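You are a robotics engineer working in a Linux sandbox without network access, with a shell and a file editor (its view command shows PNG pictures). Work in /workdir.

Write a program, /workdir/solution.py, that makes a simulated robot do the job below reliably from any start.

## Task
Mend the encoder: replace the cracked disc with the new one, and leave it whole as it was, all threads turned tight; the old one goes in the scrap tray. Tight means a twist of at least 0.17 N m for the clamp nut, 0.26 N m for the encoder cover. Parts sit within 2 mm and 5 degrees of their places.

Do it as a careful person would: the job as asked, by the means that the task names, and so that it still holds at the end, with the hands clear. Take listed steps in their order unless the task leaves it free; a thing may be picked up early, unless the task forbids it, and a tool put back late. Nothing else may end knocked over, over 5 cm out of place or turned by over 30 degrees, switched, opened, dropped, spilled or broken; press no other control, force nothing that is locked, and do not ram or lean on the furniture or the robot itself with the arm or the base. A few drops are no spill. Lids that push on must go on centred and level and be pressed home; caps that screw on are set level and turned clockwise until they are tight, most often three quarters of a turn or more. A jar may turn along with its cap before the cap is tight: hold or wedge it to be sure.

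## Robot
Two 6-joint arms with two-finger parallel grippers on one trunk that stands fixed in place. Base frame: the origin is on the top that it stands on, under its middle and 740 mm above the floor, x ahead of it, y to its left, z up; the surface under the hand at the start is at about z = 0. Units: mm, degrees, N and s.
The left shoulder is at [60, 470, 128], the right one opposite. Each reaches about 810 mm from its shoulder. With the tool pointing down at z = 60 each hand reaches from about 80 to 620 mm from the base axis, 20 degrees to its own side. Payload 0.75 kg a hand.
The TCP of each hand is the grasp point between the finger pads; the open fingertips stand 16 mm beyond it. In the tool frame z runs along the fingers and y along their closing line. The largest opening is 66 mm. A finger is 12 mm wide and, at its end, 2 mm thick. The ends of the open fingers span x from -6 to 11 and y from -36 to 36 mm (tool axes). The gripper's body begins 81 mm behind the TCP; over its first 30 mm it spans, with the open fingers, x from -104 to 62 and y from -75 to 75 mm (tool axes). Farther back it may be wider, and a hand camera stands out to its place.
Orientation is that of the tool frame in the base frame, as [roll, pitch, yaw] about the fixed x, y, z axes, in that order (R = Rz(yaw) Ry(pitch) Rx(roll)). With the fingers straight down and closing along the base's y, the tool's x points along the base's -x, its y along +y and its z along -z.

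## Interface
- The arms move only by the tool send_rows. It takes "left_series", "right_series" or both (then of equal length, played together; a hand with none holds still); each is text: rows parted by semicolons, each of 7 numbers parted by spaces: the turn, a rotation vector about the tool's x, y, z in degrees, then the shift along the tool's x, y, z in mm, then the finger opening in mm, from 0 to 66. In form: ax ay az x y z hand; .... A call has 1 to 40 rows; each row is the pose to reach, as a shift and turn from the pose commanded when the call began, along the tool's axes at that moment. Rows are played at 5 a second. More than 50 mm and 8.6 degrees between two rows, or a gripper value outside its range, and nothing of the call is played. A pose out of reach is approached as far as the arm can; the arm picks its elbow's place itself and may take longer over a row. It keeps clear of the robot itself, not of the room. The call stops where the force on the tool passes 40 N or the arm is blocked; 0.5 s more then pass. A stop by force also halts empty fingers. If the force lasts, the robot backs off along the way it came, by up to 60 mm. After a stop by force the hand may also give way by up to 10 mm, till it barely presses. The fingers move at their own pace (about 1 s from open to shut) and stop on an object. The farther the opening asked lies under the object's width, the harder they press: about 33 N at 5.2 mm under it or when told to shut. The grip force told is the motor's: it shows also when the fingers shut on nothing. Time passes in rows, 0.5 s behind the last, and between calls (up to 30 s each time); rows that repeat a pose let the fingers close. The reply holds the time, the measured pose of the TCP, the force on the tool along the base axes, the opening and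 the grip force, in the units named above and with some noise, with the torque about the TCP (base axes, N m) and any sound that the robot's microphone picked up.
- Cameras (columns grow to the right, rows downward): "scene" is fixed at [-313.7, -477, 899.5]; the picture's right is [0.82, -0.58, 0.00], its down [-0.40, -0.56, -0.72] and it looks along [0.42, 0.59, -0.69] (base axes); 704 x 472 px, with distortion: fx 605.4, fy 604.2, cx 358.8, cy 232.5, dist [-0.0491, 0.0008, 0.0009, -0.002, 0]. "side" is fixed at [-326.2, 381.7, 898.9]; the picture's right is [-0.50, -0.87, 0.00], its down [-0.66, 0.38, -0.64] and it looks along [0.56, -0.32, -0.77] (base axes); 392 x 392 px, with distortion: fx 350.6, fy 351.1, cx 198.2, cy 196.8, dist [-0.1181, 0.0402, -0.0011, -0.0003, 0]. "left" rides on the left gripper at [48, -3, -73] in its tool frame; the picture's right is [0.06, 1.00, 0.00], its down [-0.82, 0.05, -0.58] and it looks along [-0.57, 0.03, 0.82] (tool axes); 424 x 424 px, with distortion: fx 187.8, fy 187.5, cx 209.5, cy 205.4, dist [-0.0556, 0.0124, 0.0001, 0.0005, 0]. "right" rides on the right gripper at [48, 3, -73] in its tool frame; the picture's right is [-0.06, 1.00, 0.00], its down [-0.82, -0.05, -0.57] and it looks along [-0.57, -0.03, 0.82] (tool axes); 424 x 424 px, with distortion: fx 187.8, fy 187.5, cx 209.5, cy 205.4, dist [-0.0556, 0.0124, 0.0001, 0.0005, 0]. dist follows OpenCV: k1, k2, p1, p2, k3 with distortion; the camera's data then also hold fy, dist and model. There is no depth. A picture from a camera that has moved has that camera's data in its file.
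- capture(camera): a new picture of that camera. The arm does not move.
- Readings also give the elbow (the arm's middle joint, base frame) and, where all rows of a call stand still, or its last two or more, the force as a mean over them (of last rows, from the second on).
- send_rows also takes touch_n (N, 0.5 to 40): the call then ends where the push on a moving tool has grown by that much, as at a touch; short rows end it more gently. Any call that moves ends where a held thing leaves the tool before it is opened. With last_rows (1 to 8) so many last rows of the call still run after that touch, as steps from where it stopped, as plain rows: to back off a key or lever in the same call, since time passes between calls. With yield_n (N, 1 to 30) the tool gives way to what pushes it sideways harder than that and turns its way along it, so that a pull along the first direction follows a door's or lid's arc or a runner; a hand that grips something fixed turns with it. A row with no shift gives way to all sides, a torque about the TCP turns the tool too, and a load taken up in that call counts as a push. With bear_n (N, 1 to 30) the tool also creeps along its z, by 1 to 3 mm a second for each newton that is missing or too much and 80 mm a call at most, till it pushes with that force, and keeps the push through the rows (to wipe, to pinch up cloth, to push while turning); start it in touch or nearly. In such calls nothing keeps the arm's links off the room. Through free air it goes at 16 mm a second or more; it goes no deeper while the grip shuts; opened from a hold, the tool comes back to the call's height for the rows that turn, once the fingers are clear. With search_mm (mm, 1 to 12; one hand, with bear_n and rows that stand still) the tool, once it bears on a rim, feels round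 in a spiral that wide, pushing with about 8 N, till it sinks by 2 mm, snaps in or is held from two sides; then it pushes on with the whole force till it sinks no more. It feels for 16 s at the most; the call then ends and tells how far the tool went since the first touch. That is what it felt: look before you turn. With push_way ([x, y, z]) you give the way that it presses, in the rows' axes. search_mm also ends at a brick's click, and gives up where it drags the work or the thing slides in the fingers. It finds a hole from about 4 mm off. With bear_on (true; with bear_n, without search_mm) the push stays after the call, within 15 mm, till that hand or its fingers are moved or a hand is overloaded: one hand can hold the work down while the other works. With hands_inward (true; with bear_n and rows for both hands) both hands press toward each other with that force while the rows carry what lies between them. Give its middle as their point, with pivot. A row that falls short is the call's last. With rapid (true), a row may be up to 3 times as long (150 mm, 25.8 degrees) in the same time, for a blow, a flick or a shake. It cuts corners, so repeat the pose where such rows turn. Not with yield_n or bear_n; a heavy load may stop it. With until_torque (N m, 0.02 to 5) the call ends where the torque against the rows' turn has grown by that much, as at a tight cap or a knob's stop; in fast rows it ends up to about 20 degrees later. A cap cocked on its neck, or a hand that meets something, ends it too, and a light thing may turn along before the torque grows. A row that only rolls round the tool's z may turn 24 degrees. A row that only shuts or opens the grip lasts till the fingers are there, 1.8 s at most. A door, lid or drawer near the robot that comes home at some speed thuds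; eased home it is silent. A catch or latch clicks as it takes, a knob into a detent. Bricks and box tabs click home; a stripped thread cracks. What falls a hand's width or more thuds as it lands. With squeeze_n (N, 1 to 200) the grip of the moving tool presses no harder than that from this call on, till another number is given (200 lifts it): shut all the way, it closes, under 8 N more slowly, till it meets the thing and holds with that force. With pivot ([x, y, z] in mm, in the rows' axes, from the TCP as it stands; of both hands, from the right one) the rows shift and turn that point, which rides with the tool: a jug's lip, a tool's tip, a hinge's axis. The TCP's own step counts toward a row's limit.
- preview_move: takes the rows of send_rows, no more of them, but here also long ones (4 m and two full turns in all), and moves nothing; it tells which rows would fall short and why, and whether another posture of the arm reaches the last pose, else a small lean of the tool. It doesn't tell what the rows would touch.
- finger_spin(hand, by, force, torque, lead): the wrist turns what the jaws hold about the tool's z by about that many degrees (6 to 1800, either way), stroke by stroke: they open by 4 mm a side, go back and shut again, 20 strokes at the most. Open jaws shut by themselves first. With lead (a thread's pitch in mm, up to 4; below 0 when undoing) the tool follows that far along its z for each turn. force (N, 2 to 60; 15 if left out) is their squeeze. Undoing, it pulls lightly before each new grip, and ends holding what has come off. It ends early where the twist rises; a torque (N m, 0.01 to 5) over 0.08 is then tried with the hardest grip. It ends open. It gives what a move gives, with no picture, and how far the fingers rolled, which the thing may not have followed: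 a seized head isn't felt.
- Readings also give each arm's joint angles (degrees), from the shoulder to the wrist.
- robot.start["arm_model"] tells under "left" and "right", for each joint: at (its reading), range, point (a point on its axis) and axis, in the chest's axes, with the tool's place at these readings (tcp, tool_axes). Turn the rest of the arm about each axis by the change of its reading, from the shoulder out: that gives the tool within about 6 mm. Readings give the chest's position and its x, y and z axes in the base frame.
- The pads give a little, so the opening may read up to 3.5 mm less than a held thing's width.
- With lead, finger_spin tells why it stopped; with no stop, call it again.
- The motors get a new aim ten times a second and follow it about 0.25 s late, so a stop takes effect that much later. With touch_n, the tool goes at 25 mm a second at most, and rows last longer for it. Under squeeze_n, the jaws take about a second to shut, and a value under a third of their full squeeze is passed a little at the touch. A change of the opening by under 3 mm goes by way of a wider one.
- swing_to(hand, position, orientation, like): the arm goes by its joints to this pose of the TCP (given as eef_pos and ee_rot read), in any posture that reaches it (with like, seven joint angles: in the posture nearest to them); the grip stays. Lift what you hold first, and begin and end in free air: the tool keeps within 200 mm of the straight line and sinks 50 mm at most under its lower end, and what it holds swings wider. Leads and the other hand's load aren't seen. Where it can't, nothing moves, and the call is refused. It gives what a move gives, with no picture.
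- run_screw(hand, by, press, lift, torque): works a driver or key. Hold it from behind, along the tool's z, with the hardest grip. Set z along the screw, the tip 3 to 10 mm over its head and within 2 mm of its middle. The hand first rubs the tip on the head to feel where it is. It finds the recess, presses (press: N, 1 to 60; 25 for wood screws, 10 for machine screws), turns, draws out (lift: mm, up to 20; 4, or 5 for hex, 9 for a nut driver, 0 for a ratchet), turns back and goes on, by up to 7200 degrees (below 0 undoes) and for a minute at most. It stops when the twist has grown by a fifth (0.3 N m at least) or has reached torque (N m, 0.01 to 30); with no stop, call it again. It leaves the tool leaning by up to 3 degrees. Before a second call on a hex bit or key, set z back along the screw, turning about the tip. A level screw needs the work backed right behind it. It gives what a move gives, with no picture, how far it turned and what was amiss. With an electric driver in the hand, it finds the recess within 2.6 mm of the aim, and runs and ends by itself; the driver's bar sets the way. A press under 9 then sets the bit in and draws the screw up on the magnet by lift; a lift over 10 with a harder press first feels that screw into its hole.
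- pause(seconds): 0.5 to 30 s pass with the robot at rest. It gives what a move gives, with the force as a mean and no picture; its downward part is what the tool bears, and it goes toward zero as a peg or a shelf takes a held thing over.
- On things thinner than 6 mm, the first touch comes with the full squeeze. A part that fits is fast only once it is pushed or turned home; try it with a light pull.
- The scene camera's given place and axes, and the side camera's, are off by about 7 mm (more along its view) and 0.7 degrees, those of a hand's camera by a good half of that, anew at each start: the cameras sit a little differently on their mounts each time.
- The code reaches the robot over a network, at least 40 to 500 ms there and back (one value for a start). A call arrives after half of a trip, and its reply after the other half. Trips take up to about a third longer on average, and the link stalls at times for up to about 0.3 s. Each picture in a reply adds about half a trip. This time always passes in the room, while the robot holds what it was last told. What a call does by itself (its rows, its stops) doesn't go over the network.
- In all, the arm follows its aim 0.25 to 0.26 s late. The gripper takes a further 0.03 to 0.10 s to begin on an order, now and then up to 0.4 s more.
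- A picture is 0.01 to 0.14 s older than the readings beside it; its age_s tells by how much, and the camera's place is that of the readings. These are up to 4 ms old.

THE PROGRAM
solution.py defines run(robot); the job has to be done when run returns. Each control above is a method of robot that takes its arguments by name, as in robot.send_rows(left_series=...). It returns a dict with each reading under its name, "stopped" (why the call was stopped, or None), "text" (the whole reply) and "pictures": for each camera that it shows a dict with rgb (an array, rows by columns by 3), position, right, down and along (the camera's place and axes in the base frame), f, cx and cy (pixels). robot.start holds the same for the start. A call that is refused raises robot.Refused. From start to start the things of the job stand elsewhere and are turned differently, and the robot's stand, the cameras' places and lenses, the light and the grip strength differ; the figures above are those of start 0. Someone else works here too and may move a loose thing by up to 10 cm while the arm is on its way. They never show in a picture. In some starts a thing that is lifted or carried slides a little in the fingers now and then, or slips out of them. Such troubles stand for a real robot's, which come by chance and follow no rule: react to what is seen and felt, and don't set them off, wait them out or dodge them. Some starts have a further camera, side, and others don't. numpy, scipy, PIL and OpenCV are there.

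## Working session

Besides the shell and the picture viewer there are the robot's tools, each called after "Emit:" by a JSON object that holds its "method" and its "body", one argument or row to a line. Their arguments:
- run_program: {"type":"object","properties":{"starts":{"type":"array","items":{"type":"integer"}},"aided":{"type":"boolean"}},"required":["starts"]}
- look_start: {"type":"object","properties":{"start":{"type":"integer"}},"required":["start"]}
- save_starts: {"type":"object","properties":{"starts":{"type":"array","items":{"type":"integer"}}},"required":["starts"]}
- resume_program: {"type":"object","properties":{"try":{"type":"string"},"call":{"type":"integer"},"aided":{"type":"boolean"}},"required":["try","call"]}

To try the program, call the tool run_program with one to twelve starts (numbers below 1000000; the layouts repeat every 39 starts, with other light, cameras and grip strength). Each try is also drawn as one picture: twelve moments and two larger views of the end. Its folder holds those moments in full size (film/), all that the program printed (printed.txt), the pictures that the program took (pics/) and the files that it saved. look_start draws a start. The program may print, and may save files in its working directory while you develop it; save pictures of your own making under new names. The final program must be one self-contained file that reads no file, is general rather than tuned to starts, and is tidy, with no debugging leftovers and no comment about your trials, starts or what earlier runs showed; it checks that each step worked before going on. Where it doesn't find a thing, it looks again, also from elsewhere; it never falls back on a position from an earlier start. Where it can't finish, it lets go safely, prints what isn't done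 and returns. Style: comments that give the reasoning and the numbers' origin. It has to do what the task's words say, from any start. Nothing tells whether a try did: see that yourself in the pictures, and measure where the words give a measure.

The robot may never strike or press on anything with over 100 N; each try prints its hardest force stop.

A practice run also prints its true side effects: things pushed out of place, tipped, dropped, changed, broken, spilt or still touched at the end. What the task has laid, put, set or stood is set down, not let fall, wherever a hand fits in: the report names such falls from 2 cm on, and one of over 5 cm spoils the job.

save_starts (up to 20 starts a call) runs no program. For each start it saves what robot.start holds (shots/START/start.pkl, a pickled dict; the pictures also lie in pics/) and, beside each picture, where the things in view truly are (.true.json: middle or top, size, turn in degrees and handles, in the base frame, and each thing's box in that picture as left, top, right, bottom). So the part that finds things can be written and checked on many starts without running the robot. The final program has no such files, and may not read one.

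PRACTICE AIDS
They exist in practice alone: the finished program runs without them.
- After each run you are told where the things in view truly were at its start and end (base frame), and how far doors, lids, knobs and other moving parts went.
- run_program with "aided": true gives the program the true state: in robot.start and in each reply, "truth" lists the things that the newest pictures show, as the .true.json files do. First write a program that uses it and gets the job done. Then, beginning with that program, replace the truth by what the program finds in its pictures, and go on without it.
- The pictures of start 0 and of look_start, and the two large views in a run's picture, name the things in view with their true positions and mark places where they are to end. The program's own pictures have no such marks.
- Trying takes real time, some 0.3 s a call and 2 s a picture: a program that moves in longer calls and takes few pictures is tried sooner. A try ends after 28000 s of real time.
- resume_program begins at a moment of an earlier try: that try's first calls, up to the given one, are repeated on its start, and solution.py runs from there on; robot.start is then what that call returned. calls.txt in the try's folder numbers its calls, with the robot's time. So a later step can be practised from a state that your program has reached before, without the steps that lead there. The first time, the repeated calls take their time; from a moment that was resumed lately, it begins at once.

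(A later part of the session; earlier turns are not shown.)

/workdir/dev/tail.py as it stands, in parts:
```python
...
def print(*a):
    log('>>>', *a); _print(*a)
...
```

View /workdir/runs/063_start531/film.png

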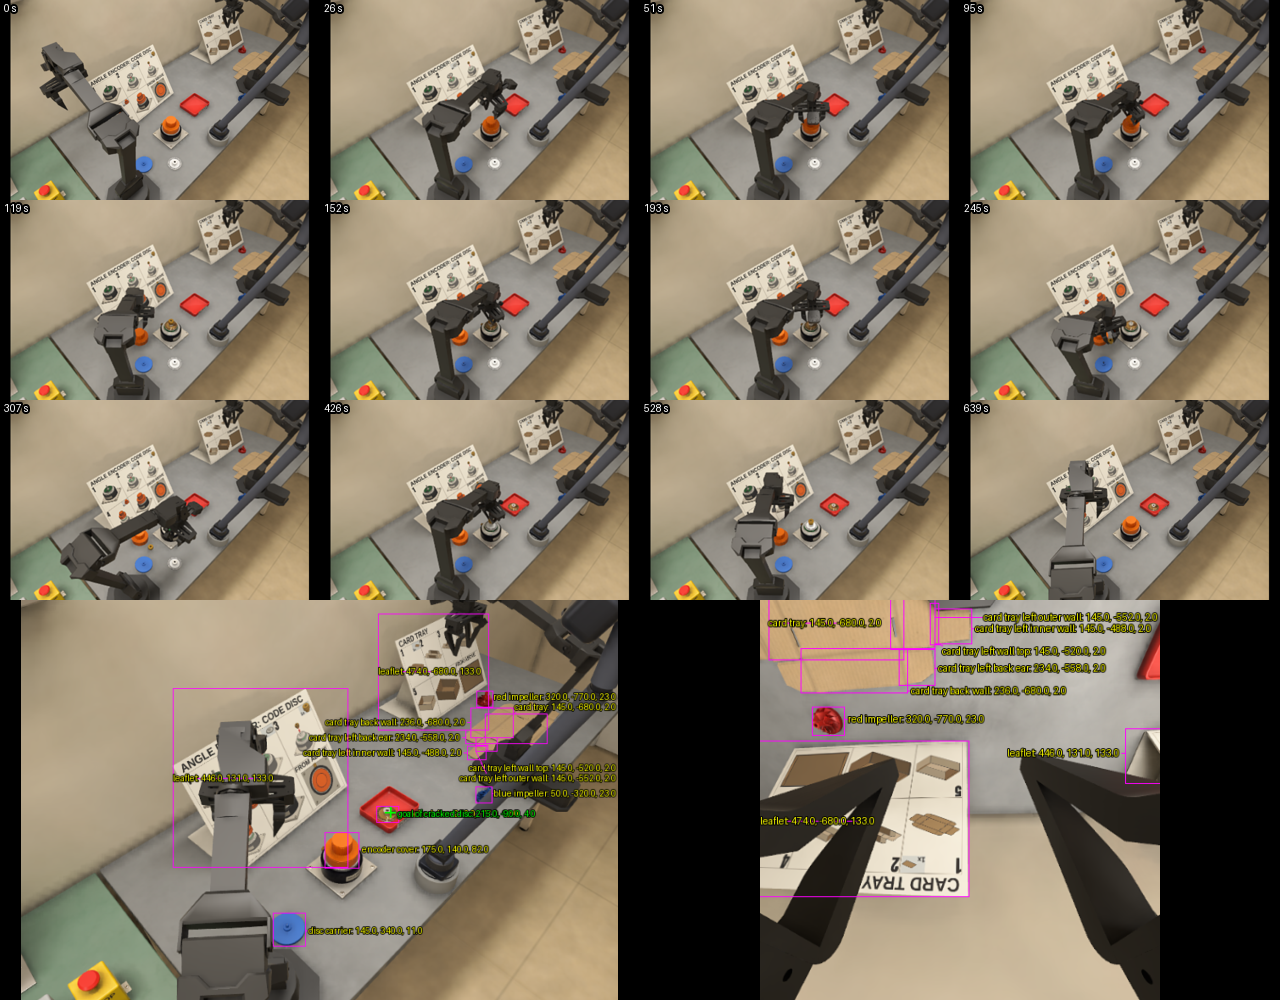

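```bash
cd /workdir; cat > solution.py <<'E'
def run(robot):
    def cover():
        t = robot.capture(camera="scene").get("truth") or []
        t = t["things"] if isinstance(t, dict) else t
        return [(x.get("centre"), x.get("yaw"), x.get("tilt")) for x in t if x["name"] == "encoder cover"]
    def step(a, o):
        return robot.send_rows(left_series=";".join(4 * [f"0 0 {a} 0 0 0 {o}"]))["left_moment"][2]
    print("cover", cover())
    print("free", [step(3, 63.4) for _ in range(3)])
    r = robot.send_rows(left_series=";".join(6 * ["0 0 0 0 0 0 0"])); print("width", r["left_gripper_width"])
    for k in range(5):
        m = step(3, 0); print("torque", m, cover())
E
```

```text
(no output)
```

Emit:
{"method": "resume_program", "body": {
  "try": "063_start531",
  "call": 376,
  "aided": true
}}

```text
start 531: the program ran to its end; ended at 642 s after 15 calls; force stops 0; side effects: encoder cover is still touched; picture: runs/064_start531/film.png
truly, at the start (base frame, mm): new disc middle [54.0, 242.0, 8.0], turned -157.0 degrees; encoder cover middle [175.0, 140.0, 82.0], turned -90.0 degrees; encoder scrap top [215.0, -90.0, 4.0], turned -90.0 degrees; card tray left back ear middle [234.0, -558.0, 2.0], turned to 0.0 degrees (shut 90.0, open 0.0); card tray left inner wall middle [145.0, -488.0, 2.0], turned to 0.0 degrees (shut 90.0, open 0.0); leaflet middle [474.0, -680.0, 133.0], turned -90.0 degrees; card tray left wall top middle [145.0, -520.0, 2.0], turned to 0.0 degrees (shut 90.0, open 0.0); card tray left outer wall middle [145.0, -552.0, 2.0], turned to 0.0 degrees (shut 90.0, open 0.0); card tray back wall middle [236.0, -680.0, 2.0], turned to 0.0 degrees (shut 90.0, open 0.0); disc carrier middle [145.0, 340.0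, 11.0], turned -90.0 degrees; card tray middle [145.0, -680.0, 2.0], turned -90.0 degrees; leaflet middle [446.0, 131.0, 133.0], turned -86.0 degrees; blue impeller middle [50.0, -320.0, 23.0], turned -79.0 degrees; red impeller middle [320.0, -770.0, 23.0], turned -90.0 degrees
truly, at the end (base frame, mm): new disc middle [175.0, 140.0, 76.0], turned -137.0 degrees; encoder cover middle [175.0, 140.0, 82.0], turned -126.0 degrees; cracked disc middle [212.0, -77.0, 12.0], turned -91.0 degrees; encoder scrap top [215.0, -90.0, 4.0], turned -90.0 degrees; disc carrier middle [145.0, 340.0, 11.0], turned -90.0 degrees; scrap tray middle [215.0, -90.0, 12.0], turned -90.0 degrees; leaflet middle [446.0, 131.0, 133.0], turned -86.0 degrees; card tray left back ear middle [234.0, -558.0, 2.0], turned to 0.0 degrees (shut 90.0, open 0.0); card tray left inner wall middle [145.0, -488.0, 2.0], turned to 0.0 degrees (shut 90.0, open 0.0); leaflet middle [474.0, -680.0, 133.0], turned -90.0 degrees; card tray left wall top middle [145.0, -520.0, 2.0], turned to 0.0 degrees (shut 90.0, open 0.0); card tray left outer wall middle [145.0, -552.0, 2.0], turned to 0.0 degrees (shut 90.0, open 0.0); card tray back wall middle [236.0, -680.0, 2.0], turned to 0.0 degrees (shut 90.0, open 0.0); card tray middle [145.0, -680.0, 2.0], turned -90.0 degrees; blue impeller middle [50.0, -320.0, 23.0], turned -79.0 degrees; red impeller middle [320.0, -770.0, 23.0], turned -90.0 degrees
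truly, parts that move: card tray left back ear turns from 90 (shut) to 0 (open) degrees: 0 at the start, 0 to 0 on the way, 0 at the end; card tray left inner wall turns from 90 (shut) to 0 (open) degrees: 0 at the start, 0 to 0 on the way, 0 at the end; card tray left wall top turns from 90 (shut) to 0 (open) degrees: 0 at the start, 0 to 0 on the way, 0 at the end; card tray left outer wall turns from 90 (shut) to 0 (open) degrees: 0 at the start, 0 to 0 on the way, 0 at the end; card tray back wall turns from 90 (shut) to 0 (open) degrees: 0 at the start, 0 to 0 on the way, 0 at the end
cover [([175.0, 140.0, 82.0], -122.0, 0)]
free [0.1, 0.01, 0.07]
width 47.2
torque 0.45 [([175.0, 140.0, 82.0], -122.0, 0)]
torque 0.52 [([175.0, 140.0, 82.0], -122.0, 0)]
torque 0.58 [([175.0, 140.0, 82.0], -124.0, 0)]
torque 0.61 [([175.0, 140.0, 82.0], -126.0, 0)]
torque 0.7 [([175.0, 140.0, 82.0], -126.0, 0)]
```

Emit:
{"method": "resume_program", "body": {
  "try": "063_start529",
  "call": 402,
  "aided": true
}}

```text
start 529: the program ran to its end; ended at 673 s after 15 calls; force stops 0; side effects: encoder cover is still touched; picture: runs/065_start529/film.png
truly, at the start (base frame, mm): new disc middle [4.0, 218.0, 12.0], turned -111.0 degrees; encoder cover middle [175.0, 140.0, 82.0], turned -90.0 degrees; encoder scrap top [215.0, -90.0, 4.0], turned -90.0 degrees; card tray left back ear middle [234.0, -558.0, 2.0], turned to 0.0 degrees (shut 90.0, open 0.0); card tray left inner wall middle [145.0, -488.0, 2.0], turned to 0.0 degrees (shut 90.0, open 0.0); leaflet middle [474.0, -680.0, 133.0], turned -90.0 degrees; card tray left wall top middle [145.0, -520.0, 2.0], turned to 0.0 degrees (shut 90.0, open 0.0); card tray left outer wall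 middle [145.0, -552.0, 2.0], turned to 0.0 degrees (shut 90.0, open 0.0); card tray back wall middle [236.0, -680.0, 2.0], turned to 0.0 degrees (shut 90.0, open 0.0); leaflet middle [408.0, 95.0, 133.0], turned -83.0 degrees; card tray left front ear middle [56.0, -558.0, 2.0], turned to 0.0 degrees (shut 90.0, open 0.0); card tray middle [145.0, -680.0, 2.0], turned -90.0 degrees; disc carrier middle [27.0, 279.0, 11.0], turned -120.0 degrees; blue impeller middle [50.0, -320.0, 23.0], turned -79.0 degrees; red impeller middle [320.0, -770.0, 23.0], turned -90.0 degrees
truly, at the end (base frame, mm): new disc middle [175.0, 140.0, 76.0], turned -60.0 degrees; encoder cover middle [175.0, 140.0, 82.0], turned 25.0 degrees; cracked disc middle [214.0, -75.0, 12.0], turned -92.0 degrees; encoder scrap top [215.0, -90.0, 4.0], turned -90.0 degrees; disc carrier middle [27.0, 279.0, 11.0], turned -120.0 degrees; leaflet middle [408.0, 95.0, 133.0], turned -83.0 degrees; scrap tray middle [215.0, -90.0, 12.0], turned -90.0 degrees; card tray left back ear middle [234.0, -558.0, 2.0], turned to 0.0 degrees (shut 90.0, open 0.0); card tray left inner wall middle [145.0, -488.0, 2.0], turned to 0.0 degrees (shut 90.0, open 0.0); leaflet middle [474.0, -680.0, 133.0], turned -90.0 degrees; card tray left wall top middle [145.0, -520.0, 2.0], turned to 0.0 degrees (shut 90.0, open 0.0); card tray left outer wall middle [145.0, -552.0, 2.0], turned to 0.0 degrees (shut 90.0, open 0.0); card tray back wall middle [236.0, -680.0, 2.0], turned to 0.0 degrees (shut 90.0, open 0.0); card tray left front ear middle [56.0, -558.0, 2.0], turned to 0.0 degrees (shut 90.0, open 0.0); card tray middle [145.0, -680.0, 2.0], turned -90.0 degrees; blue impeller middle [50.0, -320.0, 23.0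], turned -79.0 degrees
truly, parts that move: card tray left back ear turns from 90 (shut) to 0 (open) degrees: 0 at the start, 0 to 0 on the way, 0 at the end; card tray left inner wall turns from 90 (shut) to 0 (open) degrees: 0 at the start, 0 to 0 on the way, 0 at the end; card tray left wall top turns from 90 (shut) to 0 (open) degrees: 0 at the start, 0 to 0 on the way, 0 at the end; card tray left outer wall turns from 90 (shut) to 0 (open) degrees: 0 at the start, 0 to 0 on the way, 0 at the end; card tray back wall turns from 90 (shut) to 0 (open) degrees: 0 at the start, 0 to 0 on the way, 0 at the end; card tray left front ear turns from 90 (shut) to 0 (open) degrees: 0 at the start, 0 to 0 on the way, 0 at the end
cover [([175.0, 140.0, 82.0], 30.0, 0)]
free [0.07, 0.05, 0.06]
width 47.3
torque 0.42 [([175.0, 140.0, 82.0], 30.0, 0)]
torque 0.42 [([175.0, 140.0, 82.0], 30.0, 0)]
torque 0.56 [([175.0, 140.0, 82.0], 30.0, 0)]
torque 0.56 [([175.0, 140.0, 82.0], 27.0, 0)]
torque 0.69 [([175.0, 140.0, 82.0], 25.0, 0)]
```

```bash
cd /workdir; cp dev/solution_063.py solution.py; cmp solution.py runs/063_start531/solution.py && echo restored
```

```text
restored
```

Emit:
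{"method": "run_program", "body": {
  "starts": [536,537,538,539,540,541,542,543,544,545,546,547],
  "aided": false
}}

```text
start 536: the program ran to its end; ended at 776 s after 405 calls; force stops 0; side effects: none; picture: runs/066_start536/film.png
truly, at the start (base frame, mm): new disc middle [11.0, 138.0, 8.0], turned 29.0 degrees; encoder cover middle [175.0, 140.0, 82.0], turned -90.0 degrees; encoder scrap top [215.0, -90.0, 4.0], turned -90.0 degrees; leaflet middle [434.0, 275.0, 133.0], turned -84.0 degrees; card tray left back ear middle [234.0, -558.0, 2.0], turned to 0.0 degrees (shut 90.0, open 0.0); card tray left inner wall middle [145.0, -488.0, 2.0], turned to 0.0 degrees (shut 90.0, open 0.0); card tray left wall top middle [145.0, -520.0, 2.0], turned to 0.0 degrees (shut 90.0, open 0.0); leaflet middle [474.0, -680.0, 133.0], turned -90.0 degrees; card tray left outer wall middle [145.0, -552.0, 2.0], turned to 0.0 degrees (shut 90.0, open 0.0); card tray back wall middle [236.0, -680.0, 2.0], turned to 0.0 degrees (shut 90.0, open 0.0); card tray middle [145.0, -680.0, 2.0], turned -90.0 degrees; disc carrier middle [21.0, 207.0, 11.0], turned -107.0 degrees; blue impeller middle [50.0, -320.0, 23.0], turned -79.0 degrees; red impeller middle [320.0, -770.0, 23.0], turned -90.0 degrees
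truly, at the end (base frame, mm): new disc middle [175.0, 140.0, 76.0], turned 85.0 degrees; encoder cover middle [175.0, 140.0, 82.0], turned 29.0 degrees; cracked disc middle [213.0, -71.0, 12.0], turned -85.0 degrees; encoder scrap top [215.0, -90.0, 4.0], turned -90.0 degrees; leaflet middle [434.0, 275.0, 133.0], turned -84.0 degrees; card tray left back ear middle [234.0, -558.0, 2.0], turned to 0.0 degrees (shut 90.0, open 0.0); card tray left inner wall middle [145.0, -488.0, 2.0], turned to 0.0 degrees (shut 90.0, open 0.0); card tray left wall top middle [145.0, -520.0, 2.0], turned to 0.0 degrees (shut 90.0, open 0.0); leaflet middle [474.0, -680.0, 133.0], turned -90.0 degrees; disc carrier middle [21.0, 207.0, 11.0], turned -107.0 degrees; card tray left outer wall middle [145.0, -552.0, 2.0], turned to 0.0 degrees (shut 90.0, open 0.0); card tray back wall middle [236.0, -680.0, 2.0], turned to 0.0 degrees (shut 90.0, open 0.0); card tray middle [145.0, -680.0, 2.0], turned -90.0 degrees; blue impeller middle [50.0, -320.0, 23.0], turned -79.0 degrees; red impeller middle [320.0, -770.0, 23.0], turned -90.0 degrees
truly, parts that move: card tray left back ear turns from 90 (shut) to 0 (open) degrees: 0 at the start, 0 to 0 on the way, 0 at the end; card tray left inner wall turns from 90 (shut) to 0 (open) degrees: 0 at the start, 0 to 0 on the way, 0 at the end; card tray left wall top turns from 90 (shut) to 0 (open) degrees: 0 at the start, 0 to 0 on the way, 0 at the end; card tray left outer wall turns from 90 (shut) to 0 (open) degrees: 0 at the start, 0 to 0 on the way, 0 at the end; card tray back wall turns from 90 (shut) to 0 (open) degrees: 0 at the start, 0 to 0 on the way, 0 at the end
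The clamp nut is turned to 0.28 N m.
The cover is turned to 0.39 N m.
Done.

start 537: the program ran to its end; ended at 704 s after 410 calls; force stops 0; side effects: none; picture: runs/066_start537/film.png
truly, at the start (base frame, mm): new disc middle [133.0, 244.0, 8.0], turned -52.0 degrees; encoder cover middle [175.0, 140.0, 82.0], turned -90.0 degrees; encoder scrap top [215.0, -90.0, 4.0], turned -90.0 degrees; leaflet middle [383.0, 230.0, 133.0], turned -91.0 degrees; card tray left back ear middle [234.0, -558.0, 2.0], turned to 0.0 degrees (shut 90.0, open 0.0); disc carrier middle [207.0, 288.0, 11.0], turned -111.0 degrees; card tray left inner wall middle [145.0, -488.0, 2.0], turned to 0.0 degrees (shut 90.0, open 0.0); leaflet middle [474.0, -680.0, 133.0], turned -90.0 degrees; card tray left wall top middle [145.0, -520.0, 2.0], turned to 0.0 degrees (shut 90.0, open 0.0); card tray left outer wall middle [145.0, -552.0, 2.0], turned to 0.0 degrees (shut 90.0, open 0.0); card tray back wall middle [236.0, -680.0, 2.0], turned to 0.0 degrees (shut 90.0, open 0.0); card tray middle [145.0, -680.0, 2.0], turned -90.0 degrees; card tray left front ear middle [56.0, -558.0, 2.0], turned to 0.0 degrees (shut 90.0, open 0.0); blue impeller middle [50.0, -320.0, 23.0], turned -79.0 degrees; red impeller middle [320.0, -770.0, 23.0], turned -90.0 degrees
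truly, at the end (base frame, mm): new disc middle [175.0, 140.0, 76.0], turned -18.0 degrees; encoder cover middle [175.0, 140.0, 82.0], turned 23.0 degrees; cracked disc middle [213.0, -76.0, 12.0], turned -92.0 degrees; encoder scrap top [215.0, -90.0, 4.0], turned -90.0 degrees; disc carrier middle [207.0, 288.0, 11.0], turned -111.0 degrees; leaflet middle [383.0, 230.0, 133.0], turned -91.0 degrees; card tray left back ear middle [234.0, -558.0, 2.0], turned to 0.0 degrees (shut 90.0, open 0.0); card tray left inner wall middle [145.0, -488.0, 2.0], turned to 0.0 degrees (shut 90.0, open 0.0); leaflet middle [474.0, -680.0, 133.0], turned -90.0 degrees; card tray left wall top middle [145.0, -520.0, 2.0], turned to 0.0 degrees (shut 90.0, open 0.0); card tray left outer wall middle [145.0, -552.0, 2.0], turned to 0.0 degrees (shut 90.0, open 0.0); card tray back wall middle [236.0, -680.0, 2.0], turned to 0.0 degrees (shut 90.0, open 0.0); card tray middle [145.0, -680.0, 2.0], turned -90.0 degrees; card tray left front ear middle [56.0, -558.0, 2.0], turned to 0.0 degrees (shut 90.0, open 0.0); blue impeller middle [50.0, -320.0, 23.0], turned -79.0 degrees; red impeller middle [320.0, -770.0, 23.0], turned -90.0 degrees
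truly, parts that move: card tray left back ear turns from 90 (shut) to 0 (open) degrees: 0 at the start, 0 to 0 on the way, 0 at the end; card tray left inner wall turns from 90 (shut) to 0 (open) degrees: 0 at the start, 0 to 0 on the way, 0 at the end; card tray left wall top turns from 90 (shut) to 0 (open) degrees: 0 at the start, 0 to 0 on the way, 0 at the end; card tray left outer wall turns from 90 (shut) to 0 (open) degrees: 0 at the start, 0 to 0 on the way, 0 at the end; card tray back wall turns from 90 (shut) to 0 (open) degrees: 0 at the start, 0 to 0 on the way, 0 at the end; card tray left front ear turns from 90 (shut) to 0 (open) degrees: 0 at the start, 0 to 0 on the way, 0 at the end
The clamp nut is turned to 0.30 N m.
The cover is turned to 0.46 N m.
Done.

start 538: the program ran to its end; ended at 658 s after 411 calls; force stops 0; side effects: none; picture: runs/066_start538/film.png
truly, at the start (base frame, mm): new disc middle [217.0, 50.0, 12.0], turned 61.0 degrees; encoder cover middle [175.0, 140.0, 82.0], turned -90.0 degrees; encoder scrap top [215.0, -90.0, 4.0], turned -90.0 degrees; leaflet middle [416.0, 21.0, 133.0], turned -96.0 degrees; scrap tray middle [215.0, -90.0, 12.0], turned -90.0 degrees; disc carrier middle [145.0, 340.0, 11.0], turned -90.0 degrees; blue impeller middle [50.0, -320.0, 23.0], turned -79.0 degrees
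truly, at the end (base frame, mm): new disc middle [175.0, 140.0, 76.0], turned 77.0 degrees; encoder cover middle [175.0, 140.0, 82.0], turned 27.0 degrees; cracked disc middle [212.0, -76.0, 12.0], turned -94.0 degrees; encoder scrap top [215.0, -90.0, 4.0], turned -90.0 degrees; disc carrier middle [145.0, 340.0, 11.0], turned -90.0 degrees; card tray left inner wall middle [145.0, -488.0, 2.0], turned to 0.0 degrees (shut 90.0, open 0.0); card tray left wall top middle [145.0, -520.0, 2.0], turned to 0.0 degrees (shut 90.0, open 0.0); blue impeller middle [50.0, -320.0, 23.0], turned -79.0 degrees; card tray left back ear middle [234.0, -558.0, 2.0], turned to 0.0 degrees (shut 90.0, open 0.0); card tray left outer wall middle [145.0, -552.0, 2.0], turned to 0.0 degrees (shut 90.0, open 0.0); card tray left front ear middle [56.0, -558.0, 2.0], turned to 0.0 degrees (shut 90.0, open 0.0); scrap tray middle [215.0, -90.0, 12.0], turned -90.0 degrees; card tray back wall middle [236.0, -680.0, 2.0], turned to 0.0 degrees (shut 90.0, open 0.0); card tray middle [145.0, -680.0, 2.0], turned -90.0 degrees; leaflet middle [474.0, -680.0, 133.0], turned -90.0 degrees
truly, parts that move: card tray left inner wall turns from 90 (shut) to 0 (open) degrees: 0 at the start, 0 to 0 on the way, 0 at the end; card tray left wall top turns from 90 (shut) to 0 (open) degrees: 0 at the start, 0 to 0 on the way, 0 at the end; card tray left back ear turns from 90 (shut) to 0 (open) degrees: 0 at the start, 0 to 0 on the way, 0 at the end; card tray left outer wall turns from 90 (shut) to 0 (open) degrees: 0 at the start, 0 to 0 on the way, 0 at the end; card tray left front ear turns from 90 (shut) to 0 (open) degrees: 0 at the start, 0 to 0 on the way, 0 at the end; card tray back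 wall turns from 90 (shut) to 0 (open) degrees: 0 at the start, 0 to 0 on the way, 0 at the end
The clamp nut is turned to 0.25 N m.
The cover is turned to 0.40 N m.
Done.

start 539: the program ran to its end; ended at 652 s after 393 calls; force stops 0; side effects: none; picture: runs/066_start539/film.png
truly, at the start (base frame, mm): new disc middle [117.0, 305.0, 8.0], turned 166.0 degrees; encoder cover middle [125.0, 140.0, 82.0], turned -90.0 degrees; encoder scrap top [165.0, -90.0, 4.0], turned -90.0 degrees; leaflet middle [424.0, -680.0, 133.0], turned -90.0 degrees; card tray left back ear middle [184.0, -558.0, 2.0], turned to 0.0 degrees (shut 90.0, open 0.0); disc carrier middle [180.0, 341.0, 11.0], turned -118.0 degrees; leaflet middle [393.0, 152.0, 133.0], turned -93.0 degrees; card tray left outer wall middle [95.0, -552.0, 2.0], turned to 0.0 degrees (shut 90.0, open 0.0); card tray back wall middle [186.0, -680.0, 2.0], turned to 0.0 degrees (shut 90.0, open 0.0); red impeller middle [270.0, -770.0, 23.0], turned -90.0 degrees; card tray middle [95.0, -680.0, 2.0], turned -90.0 degrees
truly, at the end (base frame, mm): new disc middle [125.0, 140.0, 76.0], turned 156.0 degrees; encoder cover middle [125.0, 140.0, 82.0], turned 18.0 degrees; cracked disc middle [165.0, -87.0, 12.0], turned -90.0 degrees; encoder scrap top [165.0, -90.0, 4.0], turned -90.0 degrees; disc carrier middle [180.0, 341.0, 11.0], turned -118.0 degrees; leaflet middle [424.0, -680.0, 133.0], turned -90.0 degrees; leaflet middle [393.0, 152.0, 133.0], turned -93.0 degrees; card tray left back ear middle [184.0, -558.0, 2.0], turned to 0.0 degrees (shut 90.0, open 0.0); card tray left outer wall middle [95.0, -552.0, 2.0], turned to 0.0 degrees (shut 90.0, open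 0.0); card tray back wall middle [186.0, -680.0, 2.0], turned to 0.0 degrees (shut 90.0, open 0.0); red impeller middle [270.0, -770.0, 23.0], turned -90.0 degrees; card tray middle [95.0, -680.0, 2.0], turned -90.0 degrees
truly, parts that move: card tray left back ear turns from 90 (shut) to 0 (open) degrees: 0 at the start, 0 to 0 on the way, 0 at the end; card tray left outer wall turns from 90 (shut) to 0 (open) degrees: 0 at the start, 0 to 0 on the way, 0 at the end; card tray back wall turns from 90 (shut) to 0 (open) degrees: 0 at the start, 0 to 0 on the way, 0 at the end
The clamp nut is turned to 0.26 N m.
The cover is turned to 0.42 N m.
Done.

start 540: the program ran to its end; ended at 970 s after 541 calls; force stops 0; side effects: none; picture: runs/066_start540/film.png
truly, at the start (base frame, mm): new disc middle [157.0, 57.0, 13.0], turned 55.0 degrees; encoder cover middle [175.0, 140.0, 82.0], turned -90.0 degrees; encoder scrap top [215.0, -90.0, 4.0], turned -90.0 degrees; leaflet middle [456.0, 186.0, 133.0], turned -93.0 degrees; card tray left back ear middle [234.0, -558.0, 2.0], turned to 0.0 degrees (shut 90.0, open 0.0); card tray left inner wall middle [145.0, -488.0, 2.0], turned to 0.0 degrees (shut 90.0, open 0.0); disc carrier middle [145.0, 340.0, 11.0], turned -90.0 degrees; leaflet middle [474.0, -680.0, 133.0], turned -90.0 degrees; card tray left wall top middle [145.0, -520.0, 2.0], turned to 0.0 degrees (shut 90.0, open 0.0); card tray left outer wall middle [145.0, -552.0, 2.0], turned to 0.0 degrees (shut 90.0, open 0.0); card tray back wall middle [236.0, -680.0, 2.0], turned to 0.0 degrees (shut 90.0, open 0.0); card tray left front ear middle [56.0, -558.0, 2.0], turned to 0.0 degrees (shut 90.0, open 0.0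); card tray middle [145.0, -680.0, 2.0], turned -90.0 degrees; blue impeller middle [50.0, -320.0, 23.0], turned -79.0 degrees; red impeller middle [320.0, -770.0, 23.0], turned -90.0 degrees; scrap tray middle [215.0, -90.0, 12.0], turned -90.0 degrees
truly, at the end (base frame, mm): new disc middle [175.0, 140.0, 76.0], turned 79.0 degrees; encoder cover middle [175.0, 140.0, 82.0], turned 27.0 degrees; cracked disc middle [215.0, -81.0, 12.0], turned -89.0 degrees; encoder scrap top [215.0, -90.0, 4.0], turned -90.0 degrees; disc carrier middle [145.0, 340.0, 11.0], turned -90.0 degrees; card tray left back ear middle [234.0, -558.0, 2.0], turned to 0.0 degrees (shut 90.0, open 0.0); card tray left inner wall middle [145.0, -488.0, 2.0], turned to 0.0 degrees (shut 90.0, open 0.0); leaflet middle [474.0, -680.0, 133.0], turned -90.0 degrees; card tray left wall top middle [145.0, -520.0, 2.0], turned to 0.0 degrees (shut 90.0, open 0.0); card tray left outer wall middle [145.0, -552.0, 2.0], turned to 0.0 degrees (shut 90.0, open 0.0); leaflet middle [456.0, 186.0, 133.0], turned -93.0 degrees; card tray back wall middle [236.0, -680.0, 2.0], turned to 0.0 degrees (shut 90.0, open 0.0); card tray left front ear middle [56.0, -558.0, 2.0], turned to 0.0 degrees (shut 90.0, open 0.0); card tray middle [145.0, -680.0, 2.0], turned -90.0 degrees; blue impeller middle [50.0, -320.0, 23.0], turned -79.0 degrees; red impeller middle [320.0, -770.0, 23.0], turned -90.0 degrees
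truly, parts that move: card tray left back ear turns from 90 (shut) to 0 (open) degrees: 0 at the start, 0 to 0 on the way, 0 at the end; card tray left inner wall turns from 90 (shut) to 0 (open) degrees: 0 at the start, 0 to 0 on the way, 0 at the end; card tray left wall top turns from 90 (shut) to 0 (open) degrees: 0 at the start, 0 to 0 on the way, 0 at the end; card tray left outer wall turns from 90 (shut) to 0 (open) degrees: 0 at the start, 0 to 0 on the way, 0 at the end; card tray back wall turns from 90 (shut) to 0 (open) degrees: 0 at the start, 0 to 0 on the way, 0 at the end; card tray left front ear turns from 90 (shut) to 0 (open) degrees: 0 at the start, 0 to 0 on the way, 0 at the end
Mishap: the clamp nut slipped out of the fingers.
Mishap: the clamp nut doesn't come to stand upright.
The clamp nut is turned to 0.27 N m.
Mishap: the cover has slid in the fingers.
The cover is turned to 0.45 N m.
Done.

start 541: the program ran to its end; ended at 675 s after 393 calls; force stops 0; side effects: none; picture: runs/066_start541/film.png
truly, at the start (base frame, mm): new disc middle [181.0, 391.0, 8.0], turned -8.0 degrees; encoder cover middle [125.0, 140.0, 82.0], turned -90.0 degrees; encoder scrap top [165.0, -90.0, 4.0], turned -90.0 degrees; leaflet middle [424.0, -680.0, 133.0], turned -90.0 degrees; leaflet middle [390.0, 184.0, 133.0], turned -81.0 degrees; card tray left back ear middle [184.0, -558.0, 2.0], turned to 0.0 degrees (shut 90.0, open 0.0); card tray left outer wall middle [95.0, -552.0, 2.0], turned to 0.0 degrees (shut 90.0, open 0.0); disc carrier middle [95.0, 340.0, 11.0], turned -90.0 degrees; card tray back wall middle [186.0, -680.0, 2.0], turned to 0.0 degrees (shut 90.0, open 0.0); red impeller middle [270.0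, -770.0, 23.0], turned -90.0 degrees; card tray middle [95.0, -680.0, 2.0], turned -90.0 degrees; card tray left front ear middle [6.0, -558.0, 2.0], turned to 0.0 degrees (shut 90.0, open 0.0)
truly, at the end (base frame, mm): new disc middle [125.0, 140.0, 76.0], turned -54.0 degrees; encoder cover middle [125.0, 140.0, 82.0], turned 26.0 degrees; cracked disc middle [164.0, -87.0, 12.0], turned -90.0 degrees; encoder scrap top [165.0, -90.0, 4.0], turned -90.0 degrees; disc carrier middle [95.0, 340.0, 11.0], turned -90.0 degrees; leaflet middle [390.0, 184.0, 133.0], turned -81.0 degrees; leaflet middle [424.0, -680.0, 133.0], turned -90.0 degrees; card tray left back ear middle [184.0, -558.0, 2.0], turned to 0.0 degrees (shut 90.0, open 0.0); card tray left outer wall middle [95.0, -552.0, 2.0], turned to 0.0 degrees (shut 90.0, open 0.0); card tray back wall middle [186.0, -680.0, 2.0], turned to 0.0 degrees (shut 90.0, open 0.0); red impeller middle [270.0, -770.0, 23.0], turned -90.0 degrees; card tray middle [95.0, -680.0, 2.0], turned -90.0 degrees; card tray left front ear middle [6.0, -558.0, 2.0], turned to 0.0 degrees (shut 90.0, open 0.0)
truly, parts that move: card tray left back ear turns from 90 (shut) to 0 (open) degrees: 0 at the start, 0 to 0 on the way, 0 at the end; card tray left outer wall turns from 90 (shut) to 0 (open) degrees: 0 at the start, 0 to 0 on the way, 0 at the end; card tray back wall turns from 90 (shut) to 0 (open) degrees: 0 at the start, 0 to 0 on the way, 0 at the end; card tray left front ear turns from 90 (shut) to 0 (open) degrees: 0 at the start, 0 to 0 on the way, 0 at the end
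The clamp nut is turned to 0.26 N m.
The cover is turned to 0.50 N m.
Done.

start 542: the program ran to its end; ended at 664 s after 396 calls; force stops 0; side effects: none; picture: runs/066_start542/film.png
truly, at the start (base frame, mm): new disc middle [260.0, 88.0, 13.0], turned 140.0 degrees; encoder cover middle [175.0, 140.0, 82.0], turned -90.0 degrees; encoder scrap top [215.0, -90.0, 4.0], turned -90.0 degrees; leaflet middle [443.0, 226.0, 133.0], turned -88.0 degrees; disc carrier middle [145.0, 340.0, 11.0], turned -90.0 degrees; card tray left back ear middle [234.0, -558.0, 2.0], turned to 0.0 degrees (shut 90.0, open 0.0); card tray left inner wall middle [145.0, -488.0, 2.0], turned to 0.0 degrees (shut 90.0, open 0.0); leaflet middle [474.0, -680.0, 133.0], turned -90.0 degrees; card tray left wall top middle [145.0, -520.0, 2.0], turned to 0.0 degrees (shut 90.0, open 0.0); card tray left outer wall middle [145.0, -552.0, 2.0], turned to 0.0 degrees (shut 90.0, open 0.0); card tray back wall middle [236.0, -680.0, 2.0], turned to 0.0 degrees (shut 90.0, open 0.0); card tray middle [145.0, -680.0, 2.0], turned -90.0 degrees; blue impeller middle [50.0, -320.0, 23.0], turned -79.0 degrees; red impeller middle [320.0, -770.0, 23.0], turned -90.0 degrees
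truly, at the end (base frame, mm): new disc middle [175.0, 140.0, 76.0], turned 61.0 degrees; encoder cover middle [175.0, 140.0, 82.0], turned -51.0 degrees; cracked disc middle [214.0, -79.0, 12.0], turned -91.0 degrees; encoder scrap top [215.0, -90.0, 4.0], turned -90.0 degrees; disc carrier middle [145.0, 340.0, 11.0], turned -90.0 degrees; card tray left back ear middle [234.0, -558.0, 2.0], turned to 0.0 degrees (shut 90.0, open 0.0); leaflet middle [443.0, 226.0, 133.0], turned -88.0 degrees; card tray left inner wall middle [145.0, -488.0, 2.0], turned to 0.0 degrees (shut 90.0, open 0.0); leaflet middle [474.0, -680.0, 133.0], turned -90.0 degrees; card tray left wall top middle [145.0, -520.0, 2.0], turned to 0.0 degrees (shut 90.0, open 0.0); card tray left outer wall middle [145.0, -552.0, 2.0], turned to 0.0 degrees (shut 90.0, open 0.0); card tray back wall middle [236.0, -680.0, 2.0], turned to 0.0 degrees (shut 90.0, open 0.0); card tray middle [145.0, -680.0, 2.0], turned -90.0 degrees; blue impeller middle [50.0, -320.0, 23.0], turned -79.0 degrees; red impeller middle [320.0, -770.0, 23.0], turned -90.0 degrees
truly, parts that move: card tray left back ear turns from 90 (shut) to 0 (open) degrees: 0 at the start, 0 to 0 on the way, 0 at the end; card tray left inner wall turns from 90 (shut) to 0 (open) degrees: 0 at the start, 0 to 0 on the way, 0 at the end; card tray left wall top turns from 90 (shut) to 0 (open) degrees: 0 at the start, 0 to 0 on the way, 0 at the end; card tray left outer wall turns from 90 (shut) to 0 (open) degrees: 0 at the start, 0 to 0 on the way, 0 at the end; card tray back wall turns from 90 (shut) to 0 (open) degrees: 0 at the start, 0 to 0 on the way, 0 at the end
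The clamp nut is turned to 0.26 N m.
The cover is turned to 0.44 N m.
Done.

start 543: the program ran to its end; ended at 1040 s after 542 calls; force stops 0; side effects: none; picture: runs/066_start543/film.png
truly, at the start (base frame, mm): new disc middle [70.0, 215.0, 8.0], turned 147.0 degrees; encoder cover middle [175.0, 140.0, 82.0], turned -90.0 degrees; encoder scrap top [215.0, -90.0, 4.0], turned -90.0 degrees; card tray left back ear middle [234.0, -558.0, 2.0], turned to 0.0 degrees (shut 90.0, open 0.0); disc carrier middle [145.0, 340.0, 11.0], turned -90.0 degrees; leaflet middle [383.0, 89.0, 133.0], turned -90.0 degrees; card tray left inner wall middle [145.0, -488.0, 2.0], turned to 0.0 degrees (shut 90.0, open 0.0); leaflet middle [474.0, -680.0, 133.0], turned -90.0 degrees; card tray left wall top middle [145.0, -520.0, 2.0], turned to 0.0 degrees (shut 90.0, open 0.0); card tray left outer wall middle [145.0, -552.0, 2.0], turned to 0.0 degrees (shut 90.0, open 0.0); card tray back wall middle [236.0, -680.0, 2.0], turned to 0.0 degrees (shut 90.0, open 0.0); card tray left front ear middle [56.0, -558.0, 2.0], turned to 0.0 degrees (shut 90.0, open 0.0); card tray middle [145.0, -680.0, 2.0], turned -90.0 degrees; blue impeller middle [50.0, -320.0, 23.0], turned -79.0 degrees; red impeller middle [320.0, -770.0, 23.0], turned -90.0 degrees
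truly, at the end (base frame, mm): new disc middle [175.0, 140.0, 76.0], turned 162.0 degrees; encoder cover middle [175.0, 140.0, 82.0], turned 29.0 degrees; cracked disc middle [211.0, -76.0, 12.0], turned -92.0 degrees; encoder scrap top [215.0, -90.0, 4.0], turned -90.0 degrees; disc carrier middle [145.0, 340.0, 11.0], turned -90.0 degrees; card tray left back ear middle [234.0, -558.0, 2.0], turned to 0.0 degrees (shut 90.0, open 0.0); card tray left inner wall middle [145.0, -488.0, 2.0], turned to 0.0 degrees (shut 90.0, open 0.0); leaflet middle [474.0, -680.0, 133.0], turned -90.0 degrees; card tray left wall top middle [145.0, -520.0, 2.0], turned to 0.0 degrees (shut 90.0, open 0.0); card tray left outer wall middle [145.0, -552.0, 2.0], turned to 0.0 degrees (shut 90.0, open 0.0); leaflet middle [383.0, 89.0, 133.0], turned -90.0 degrees; card tray back wall middle [236.0, -680.0, 2.0], turned to 0.0 degrees (shut 90.0, open 0.0); card tray left front ear middle [56.0, -558.0, 2.0], turned to 0.0 degrees (shut 90.0, open 0.0); card tray middle [145.0, -680.0, 2.0], turned -90.0 degrees; blue impeller middle [50.0, -320.0, 23.0], turned -79.0 degrees; red impeller middle [320.0, -770.0, 23.0], turned -90.0 degrees
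truly, parts that move: card tray left back ear turns from 90 (shut) to 0 (open) degrees: 0 at the start, 0 to 0 on the way, 0 at the end; card tray left inner wall turns from 90 (shut) to 0 (open) degrees: 0 at the start, 0 to 0 on the way, 0 at the end; card tray left wall top turns from 90 (shut) to 0 (open) degrees: 0 at the start, 0 to 0 on the way, 0 at the end; card tray left outer wall turns from 90 (shut) to 0 (open) degrees: 0 at the start, 0 to 0 on the way, 0 at the end; card tray back wall turns from 90 (shut) to 0 (open) degrees: 0 at the start, 0 to 0 on the way, 0 at the end; card tray left front ear turns from 90 (shut) to 0 (open) degrees: 0 at the start, 0 to 0 on the way, 0 at the end
Mishap: the clamp nut slipped out of the fingers.
Mishap: the clamp nut doesn't come to stand upright.
The clamp nut is turned to 0.22 N m.
The cover is turned to 0.43 N m.
Done.

start 544: the program ran to its end; ended at 685 s after 400 calls; force stops 0; side effects: none; picture: runs/066_start544/film.png
truly, at the start (base frame, mm): new disc middle [231.0, 348.0, 8.0], turned 4.0 degrees; encoder cover middle [175.0, 140.0, 82.0], turned -90.0 degrees; encoder scrap top [215.0, -90.0, 4.0], turned -90.0 degrees; card tray left back ear middle [234.0, -558.0, 2.0], turned to 0.0 degrees (shut 90.0, open 0.0); card tray left inner wall middle [145.0, -488.0, 2.0], turned to 0.0 degrees (shut 90.0, open 0.0); card tray left wall top middle [145.0, -520.0, 2.0], turned to 0.0 degrees (shut 90.0, open 0.0); leaflet middle [474.0, -680.0, 133.0], turned -90.0 degrees; card tray left outer wall middle [145.0, -552.0, 2.0], turned to 0.0 degrees (shut 90.0, open 0.0); disc carrier middle [145.0, 340.0, 11.0], turned -90.0 degrees; card tray back wall middle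 [236.0, -680.0, 2.0], turned to 0.0 degrees (shut 90.0, open 0.0); card tray middle [145.0, -680.0, 2.0], turned -90.0 degrees; blue impeller middle [50.0, -320.0, 23.0], turned -79.0 degrees; red impeller middle [320.0, -770.0, 23.0], turned -90.0 degrees
truly, at the end (base frame, mm): new disc middle [175.0, 140.0, 76.0], turned -33.0 degrees; encoder cover middle [175.0, 140.0, 82.0], turned 31.0 degrees; cracked disc middle [213.0, -77.0, 12.0], turned -94.0 degrees; encoder scrap top [215.0, -90.0, 4.0], turned -90.0 degrees; disc carrier middle [145.0, 340.0, 11.0], turned -90.0 degrees; card tray left back ear middle [234.0, -558.0, 2.0], turned to 0.0 degrees (shut 90.0, open 0.0); card tray left inner wall middle [145.0, -488.0, 2.0], turned to 0.0 degrees (shut 90.0, open 0.0); card tray left wall top middle [145.0, -520.0, 2.0], turned to 0.0 degrees (shut 90.0, open 0.0); leaflet middle [474.0, -680.0, 133.0], turned -90.0 degrees; card tray left outer wall middle [145.0, -552.0, 2.0], turned to 0.0 degrees (shut 90.0, open 0.0); card tray back wall middle [236.0, -680.0, 2.0], turned to 0.0 degrees (shut 90.0, open 0.0); card tray middle [145.0, -680.0, 2.0], turned -90.0 degrees; blue impeller middle [50.0, -320.0, 23.0], turned -79.0 degrees; red impeller middle [320.0, -770.0, 23.0], turned -90.0 degrees; leaflet middle [449.0, 65.0, 133.0], turned -99.0 degrees
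truly, parts that move: card tray left back ear turns from 90 (shut) to 0 (open) degrees: 0 at the start, 0 to 0 on the way, 0 at the end; card tray left inner wall turns from 90 (shut) to 0 (open) degrees: 0 at the start, 0 to 0 on the way, 0 at the end; card tray left wall top turns from 90 (shut) to 0 (open) degrees: 0 at the start, 0 to 0 on the way, 0 at the end; card tray left outer wall turns from 90 (shut) to 0 (open) degrees: 0 at the start, 0 to 0 on the way, 0 at the end; card tray back wall turns from 90 (shut) to 0 (open) degrees: 0 at the start, 0 to 0 on the way, 0 at the end
The clamp nut is turned to 0.24 N m.
The cover is turned to 0.41 N m.
Done.

start 545: the program ran to its end; ended at 724 s after 392 calls; force stops 0; side effects: none; picture: runs/066_start545/film.png
truly, at the start (base frame, mm): new disc middle [206.0, 369.0, 13.0], turned 88.0 degrees; encoder cover middle [175.0, 140.0, 82.0], turned -90.0 degrees; encoder scrap top [215.0, -90.0, 4.0], turned -90.0 degrees; leaflet middle [411.0, 263.0, 133.0], turned -101.0 degrees; card tray left back ear middle [234.0, -558.0, 2.0], turned to 0.0 degrees (shut 90.0, open 0.0); card tray left inner wall middle [145.0, -488.0, 2.0], turned to 0.0 degrees (shut 90.0, open 0.0); leaflet middle [474.0, -680.0, 133.0], turned -90.0 degrees; card tray left wall top middle [145.0, -520.0, 2.0], turned to 0.0 degrees (shut 90.0, open 0.0); disc carrier middle [199.0, 308.0, 11.0], turned -84.0 degrees; card tray left outer wall middle [145.0, -552.0, 2.0], turned to 0.0 degrees (shut 90.0, open 0.0); card tray back wall middle [236.0, -680.0, 2.0], turned to 0.0 degrees (shut 90.0, open 0.0); card tray middle [145.0, -680.0, 2.0], turned -90.0 degrees; blue impeller middle [50.0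, -320.0, 23.0], turned -79.0 degrees; red impeller middle [320.0, -770.0, 23.0], turned -90.0 degrees
truly, at the end (base frame, mm): new disc middle [175.0, 140.0, 76.0], turned 102.0 degrees; encoder cover middle [175.0, 140.0, 82.0], turned 23.0 degrees; cracked disc middle [218.0, -75.0, 12.0], turned -88.0 degrees; encoder scrap top [215.0, -90.0, 4.0], turned -90.0 degrees; disc carrier middle [199.0, 308.0, 11.0], turned -84.0 degrees; leaflet middle [411.0, 263.0, 133.0], turned -101.0 degrees; card tray left back ear middle [234.0, -558.0, 2.0], turned to 0.0 degrees (shut 90.0, open 0.0); card tray left inner wall middle [145.0, -488.0, 2.0], turned to 0.0 degrees (shut 90.0, open 0.0); leaflet middle [474.0, -680.0, 133.0], turned -90.0 degrees; card tray left wall top middle [145.0, -520.0, 2.0], turned to 0.0 degrees (shut 90.0, open 0.0); card tray left outer wall middle [145.0, -552.0, 2.0], turned to 0.0 degrees (shut 90.0, open 0.0); card tray back wall middle [236.0, -680.0, 2.0], turned to 0.0 degrees (shut 90.0, open 0.0); card tray middle [145.0, -680.0, 2.0], turned -90.0 degrees; blue impeller middle [50.0, -320.0, 23.0], turned -79.0 degrees; red impeller middle [320.0, -770.0, 23.0], turned -90.0 degrees
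truly, parts that move: card tray left back ear turns from 90 (shut) to 0 (open) degrees: 0 at the start, 0 to 0 on the way, 0 at the end; card tray left inner wall turns from 90 (shut) to 0 (open) degrees: 0 at the start, 0 to 0 on the way, 0 at the end; card tray left wall top turns from 90 (shut) to 0 (open) degrees: 0 at the start, 0 to 0 on the way, 0 at the end; card tray left outer wall turns from 90 (shut) to 0 (open) degrees: 0 at the start, 0 to 0 on the way, 0 at the end; card tray back wall turns from 90 (shut) to 0 (open) degrees: 0 at the start, 0 to 0 on the way, 0 at the end
The clamp nut is turned to 0.29 N m.
The cover is turned to 0.47 N m.
Done.

start 546: the program ran to its end; ended at 693 s after 390 calls; force stops 0; side effects: none; picture: runs/066_start546/film.png
truly, at the start (base frame, mm): new disc middle [169.0, 338.0, 8.0], turned -102.0 degrees; encoder cover middle [175.0, 140.0, 82.0], turned -90.0 degrees; encoder scrap top [215.0, -90.0, 4.0], turned -90.0 degrees; card tray left back ear middle [234.0, -558.0, 2.0], turned to 0.0 degrees (shut 90.0, open 0.0); leaflet middle [388.0, 174.0, 133.0], turned -88.0 degrees; card tray left inner wall middle [145.0, -488.0, 2.0], turned to 0.0 degrees (shut 90.0, open 0.0); card tray left wall top middle [145.0, -520.0, 2.0], turned to 0.0 degrees (shut 90.0, open 0.0); leaflet middle [474.0, -680.0, 133.0], turned -90.0 degrees; card tray left outer wall middle [145.0, -552.0, 2.0], turned to 0.0 degrees (shut 90.0, open 0.0); card tray back wall middle [236.0, -680.0, 2.0], turned to 0.0 degrees (shut 90.0, open 0.0); disc carrier middle [102.0, 316.0, 11.0], turned -82.0 degrees; card tray middle [145.0, -680.0, 2.0], turned -90.0 degrees; blue impeller middle [50.0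, -320.0, 23.0], turned -79.0 degrees; red impeller middle [320.0, -770.0, 23.0], turned -90.0 degrees
truly, at the end (base frame, mm): new disc middle [175.0, 140.0, 76.0], turned -132.0 degrees; encoder cover middle [175.0, 140.0, 82.0], turned 29.0 degrees; cracked disc middle [212.0, -73.0, 12.0], turned -93.0 degrees; encoder scrap top [215.0, -90.0, 4.0], turned -90.0 degrees; disc carrier middle [102.0, 316.0, 11.0], turned -82.0 degrees; leaflet middle [388.0, 174.0, 133.0], turned -88.0 degrees; card tray left back ear middle [234.0, -558.0, 2.0], turned to 0.0 degrees (shut 90.0, open 0.0); card tray left inner wall middle [145.0, -488.0, 2.0], turned to 0.0 degrees (shut 90.0, open 0.0); card tray left wall top middle [145.0, -520.0, 2.0], turned to 0.0 degrees (shut 90.0, open 0.0); leaflet middle [474.0, -680.0, 133.0], turned -90.0 degrees; card tray left outer wall middle [145.0, -552.0, 2.0], turned to 0.0 degrees (shut 90.0, open 0.0); card tray back wall middle [236.0, -680.0, 2.0], turned to 0.0 degrees (shut 90.0, open 0.0); card tray middle [145.0, -680.0, 2.0], turned -90.0 degrees; blue impeller middle [50.0, -320.0, 23.0], turned -79.0 degrees; red impeller middle [320.0, -770.0, 23.0], turned -90.0 degrees
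truly, parts that move: card tray left back ear turns from 90 (shut) to 0 (open) degrees: 0 at the start, 0 to 0 on the way, 0 at the end; card tray left inner wall turns from 90 (shut) to 0 (open) degrees: 0 at the start, 0 to 0 on the way, 0 at the end; card tray left wall top turns from 90 (shut) to 0 (open) degrees: 0 at the start, 0 to 0 on the way, 0 at the end; card tray left outer wall turns from 90 (shut) to 0 (open) degrees: 0 at the start, 0 to 0 on the way, 0 at the end; card tray back wall turns from 90 (shut) to 0 (open) degrees: 0 at the start, 0 to 0 on the way, 0 at the end
The clamp nut is turned to 0.26 N m.
The cover is turned to 0.45 N m.
Done.

start 547: the program ran to its end; ended at 709 s after 401 calls; force stops 0; side effects: none; picture: runs/066_start547/film.png
truly, at the start (base frame, mm): new disc middle [222.0, 56.0, 13.0], turned -78.0 degrees; encoder cover middle [175.0, 140.0, 82.0], turned -90.0 degrees; encoder scrap top [215.0, -90.0, 4.0], turned -90.0 degrees; scrap tray middle [215.0, -90.0, 12.0], turned -90.0 degrees; leaflet middle [439.0, 228.0, 133.0], turned -98.0 degrees; disc carrier middle [145.0, 340.0, 11.0], turned -90.0 degrees; blue impeller middle [50.0, -320.0, 23.0], turned -79.0 degrees
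truly, at the end (base frame, mm): new disc middle [175.0, 140.0, 76.0], turned -73.0 degrees; encoder cover middle [175.0, 140.0, 82.0], turned 29.0 degrees; cracked disc middle [212.0, -78.0, 12.0], turned -91.0 degrees; encoder scrap top [215.0, -90.0, 4.0], turned -90.0 degrees; disc carrier middle [145.0, 340.0, 11.0], turned -90.0 degrees; card tray left inner wall middle [145.0, -488.0, 2.0], turned to 0.0 degrees (shut 90.0, open 0.0); card tray left wall top middle [145.0, -520.0, 2.0], turned to 0.0 degrees (shut 90.0, open 0.0); leaflet middle [439.0, 228.0, 133.0], turned -98.0 degrees; blue impeller middle [50.0, -320.0, 23.0], turned -79.0 degrees; card tray left back ear middle [234.0, -558.0, 2.0], turned to 0.0 degrees (shut 90.0, open 0.0); card tray left outer wall middle [145.0, -552.0, 2.0], turned to 0.0 degrees (shut 90.0, open 0.0); card tray left front ear middle [56.0, -558.0, 2.0], turned to 0.0 degrees (shut 90.0, open 0.0); scrap tray middle [215.0, -90.0, 12.0], turned -90.0 degrees; card tray back wall middle [236.0, -680.0, 2.0], turned to 0.0 degrees (shut 90.0, open 0.0); card tray middle [145.0, -680.0, 2.0], turned -90.0 degrees; leaflet middle [474.0, -680.0, 133.0], turned -90.0 degrees
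truly, parts that move: card tray left inner wall turns from 90 (shut) to 0 (open) degrees: 0 at the start, 0 to 0 on the way, 0 at the end; card tray left back ear turns from 90 (shut) to 0 (open) degrees: 0 at the start, 0 to 0 on the way, 0 at the end; card tray left outer wall turns from 90 (shut) to 0 (open) degrees: 0 at the start, 0 to 0 on the way, 0 at the end; card tray back wall turns from 90 (shut) to 0 (open) degrees: 0 at the start, 0 to 0 on the way, 0 at the end; card tray left wall top turns from 90 (shut) to 0 (open) degrees: 0 at the start, 0 to 0 on the way, 0 at the end; card tray left front ear turns from 90 (shut) to 0 (open) degrees: 0 at the start, 0 to 0 on the way, 0 at the end
The clamp nut is turned to 0.27 N m.
The cover is turned to 0.44 N m.
Done.
```

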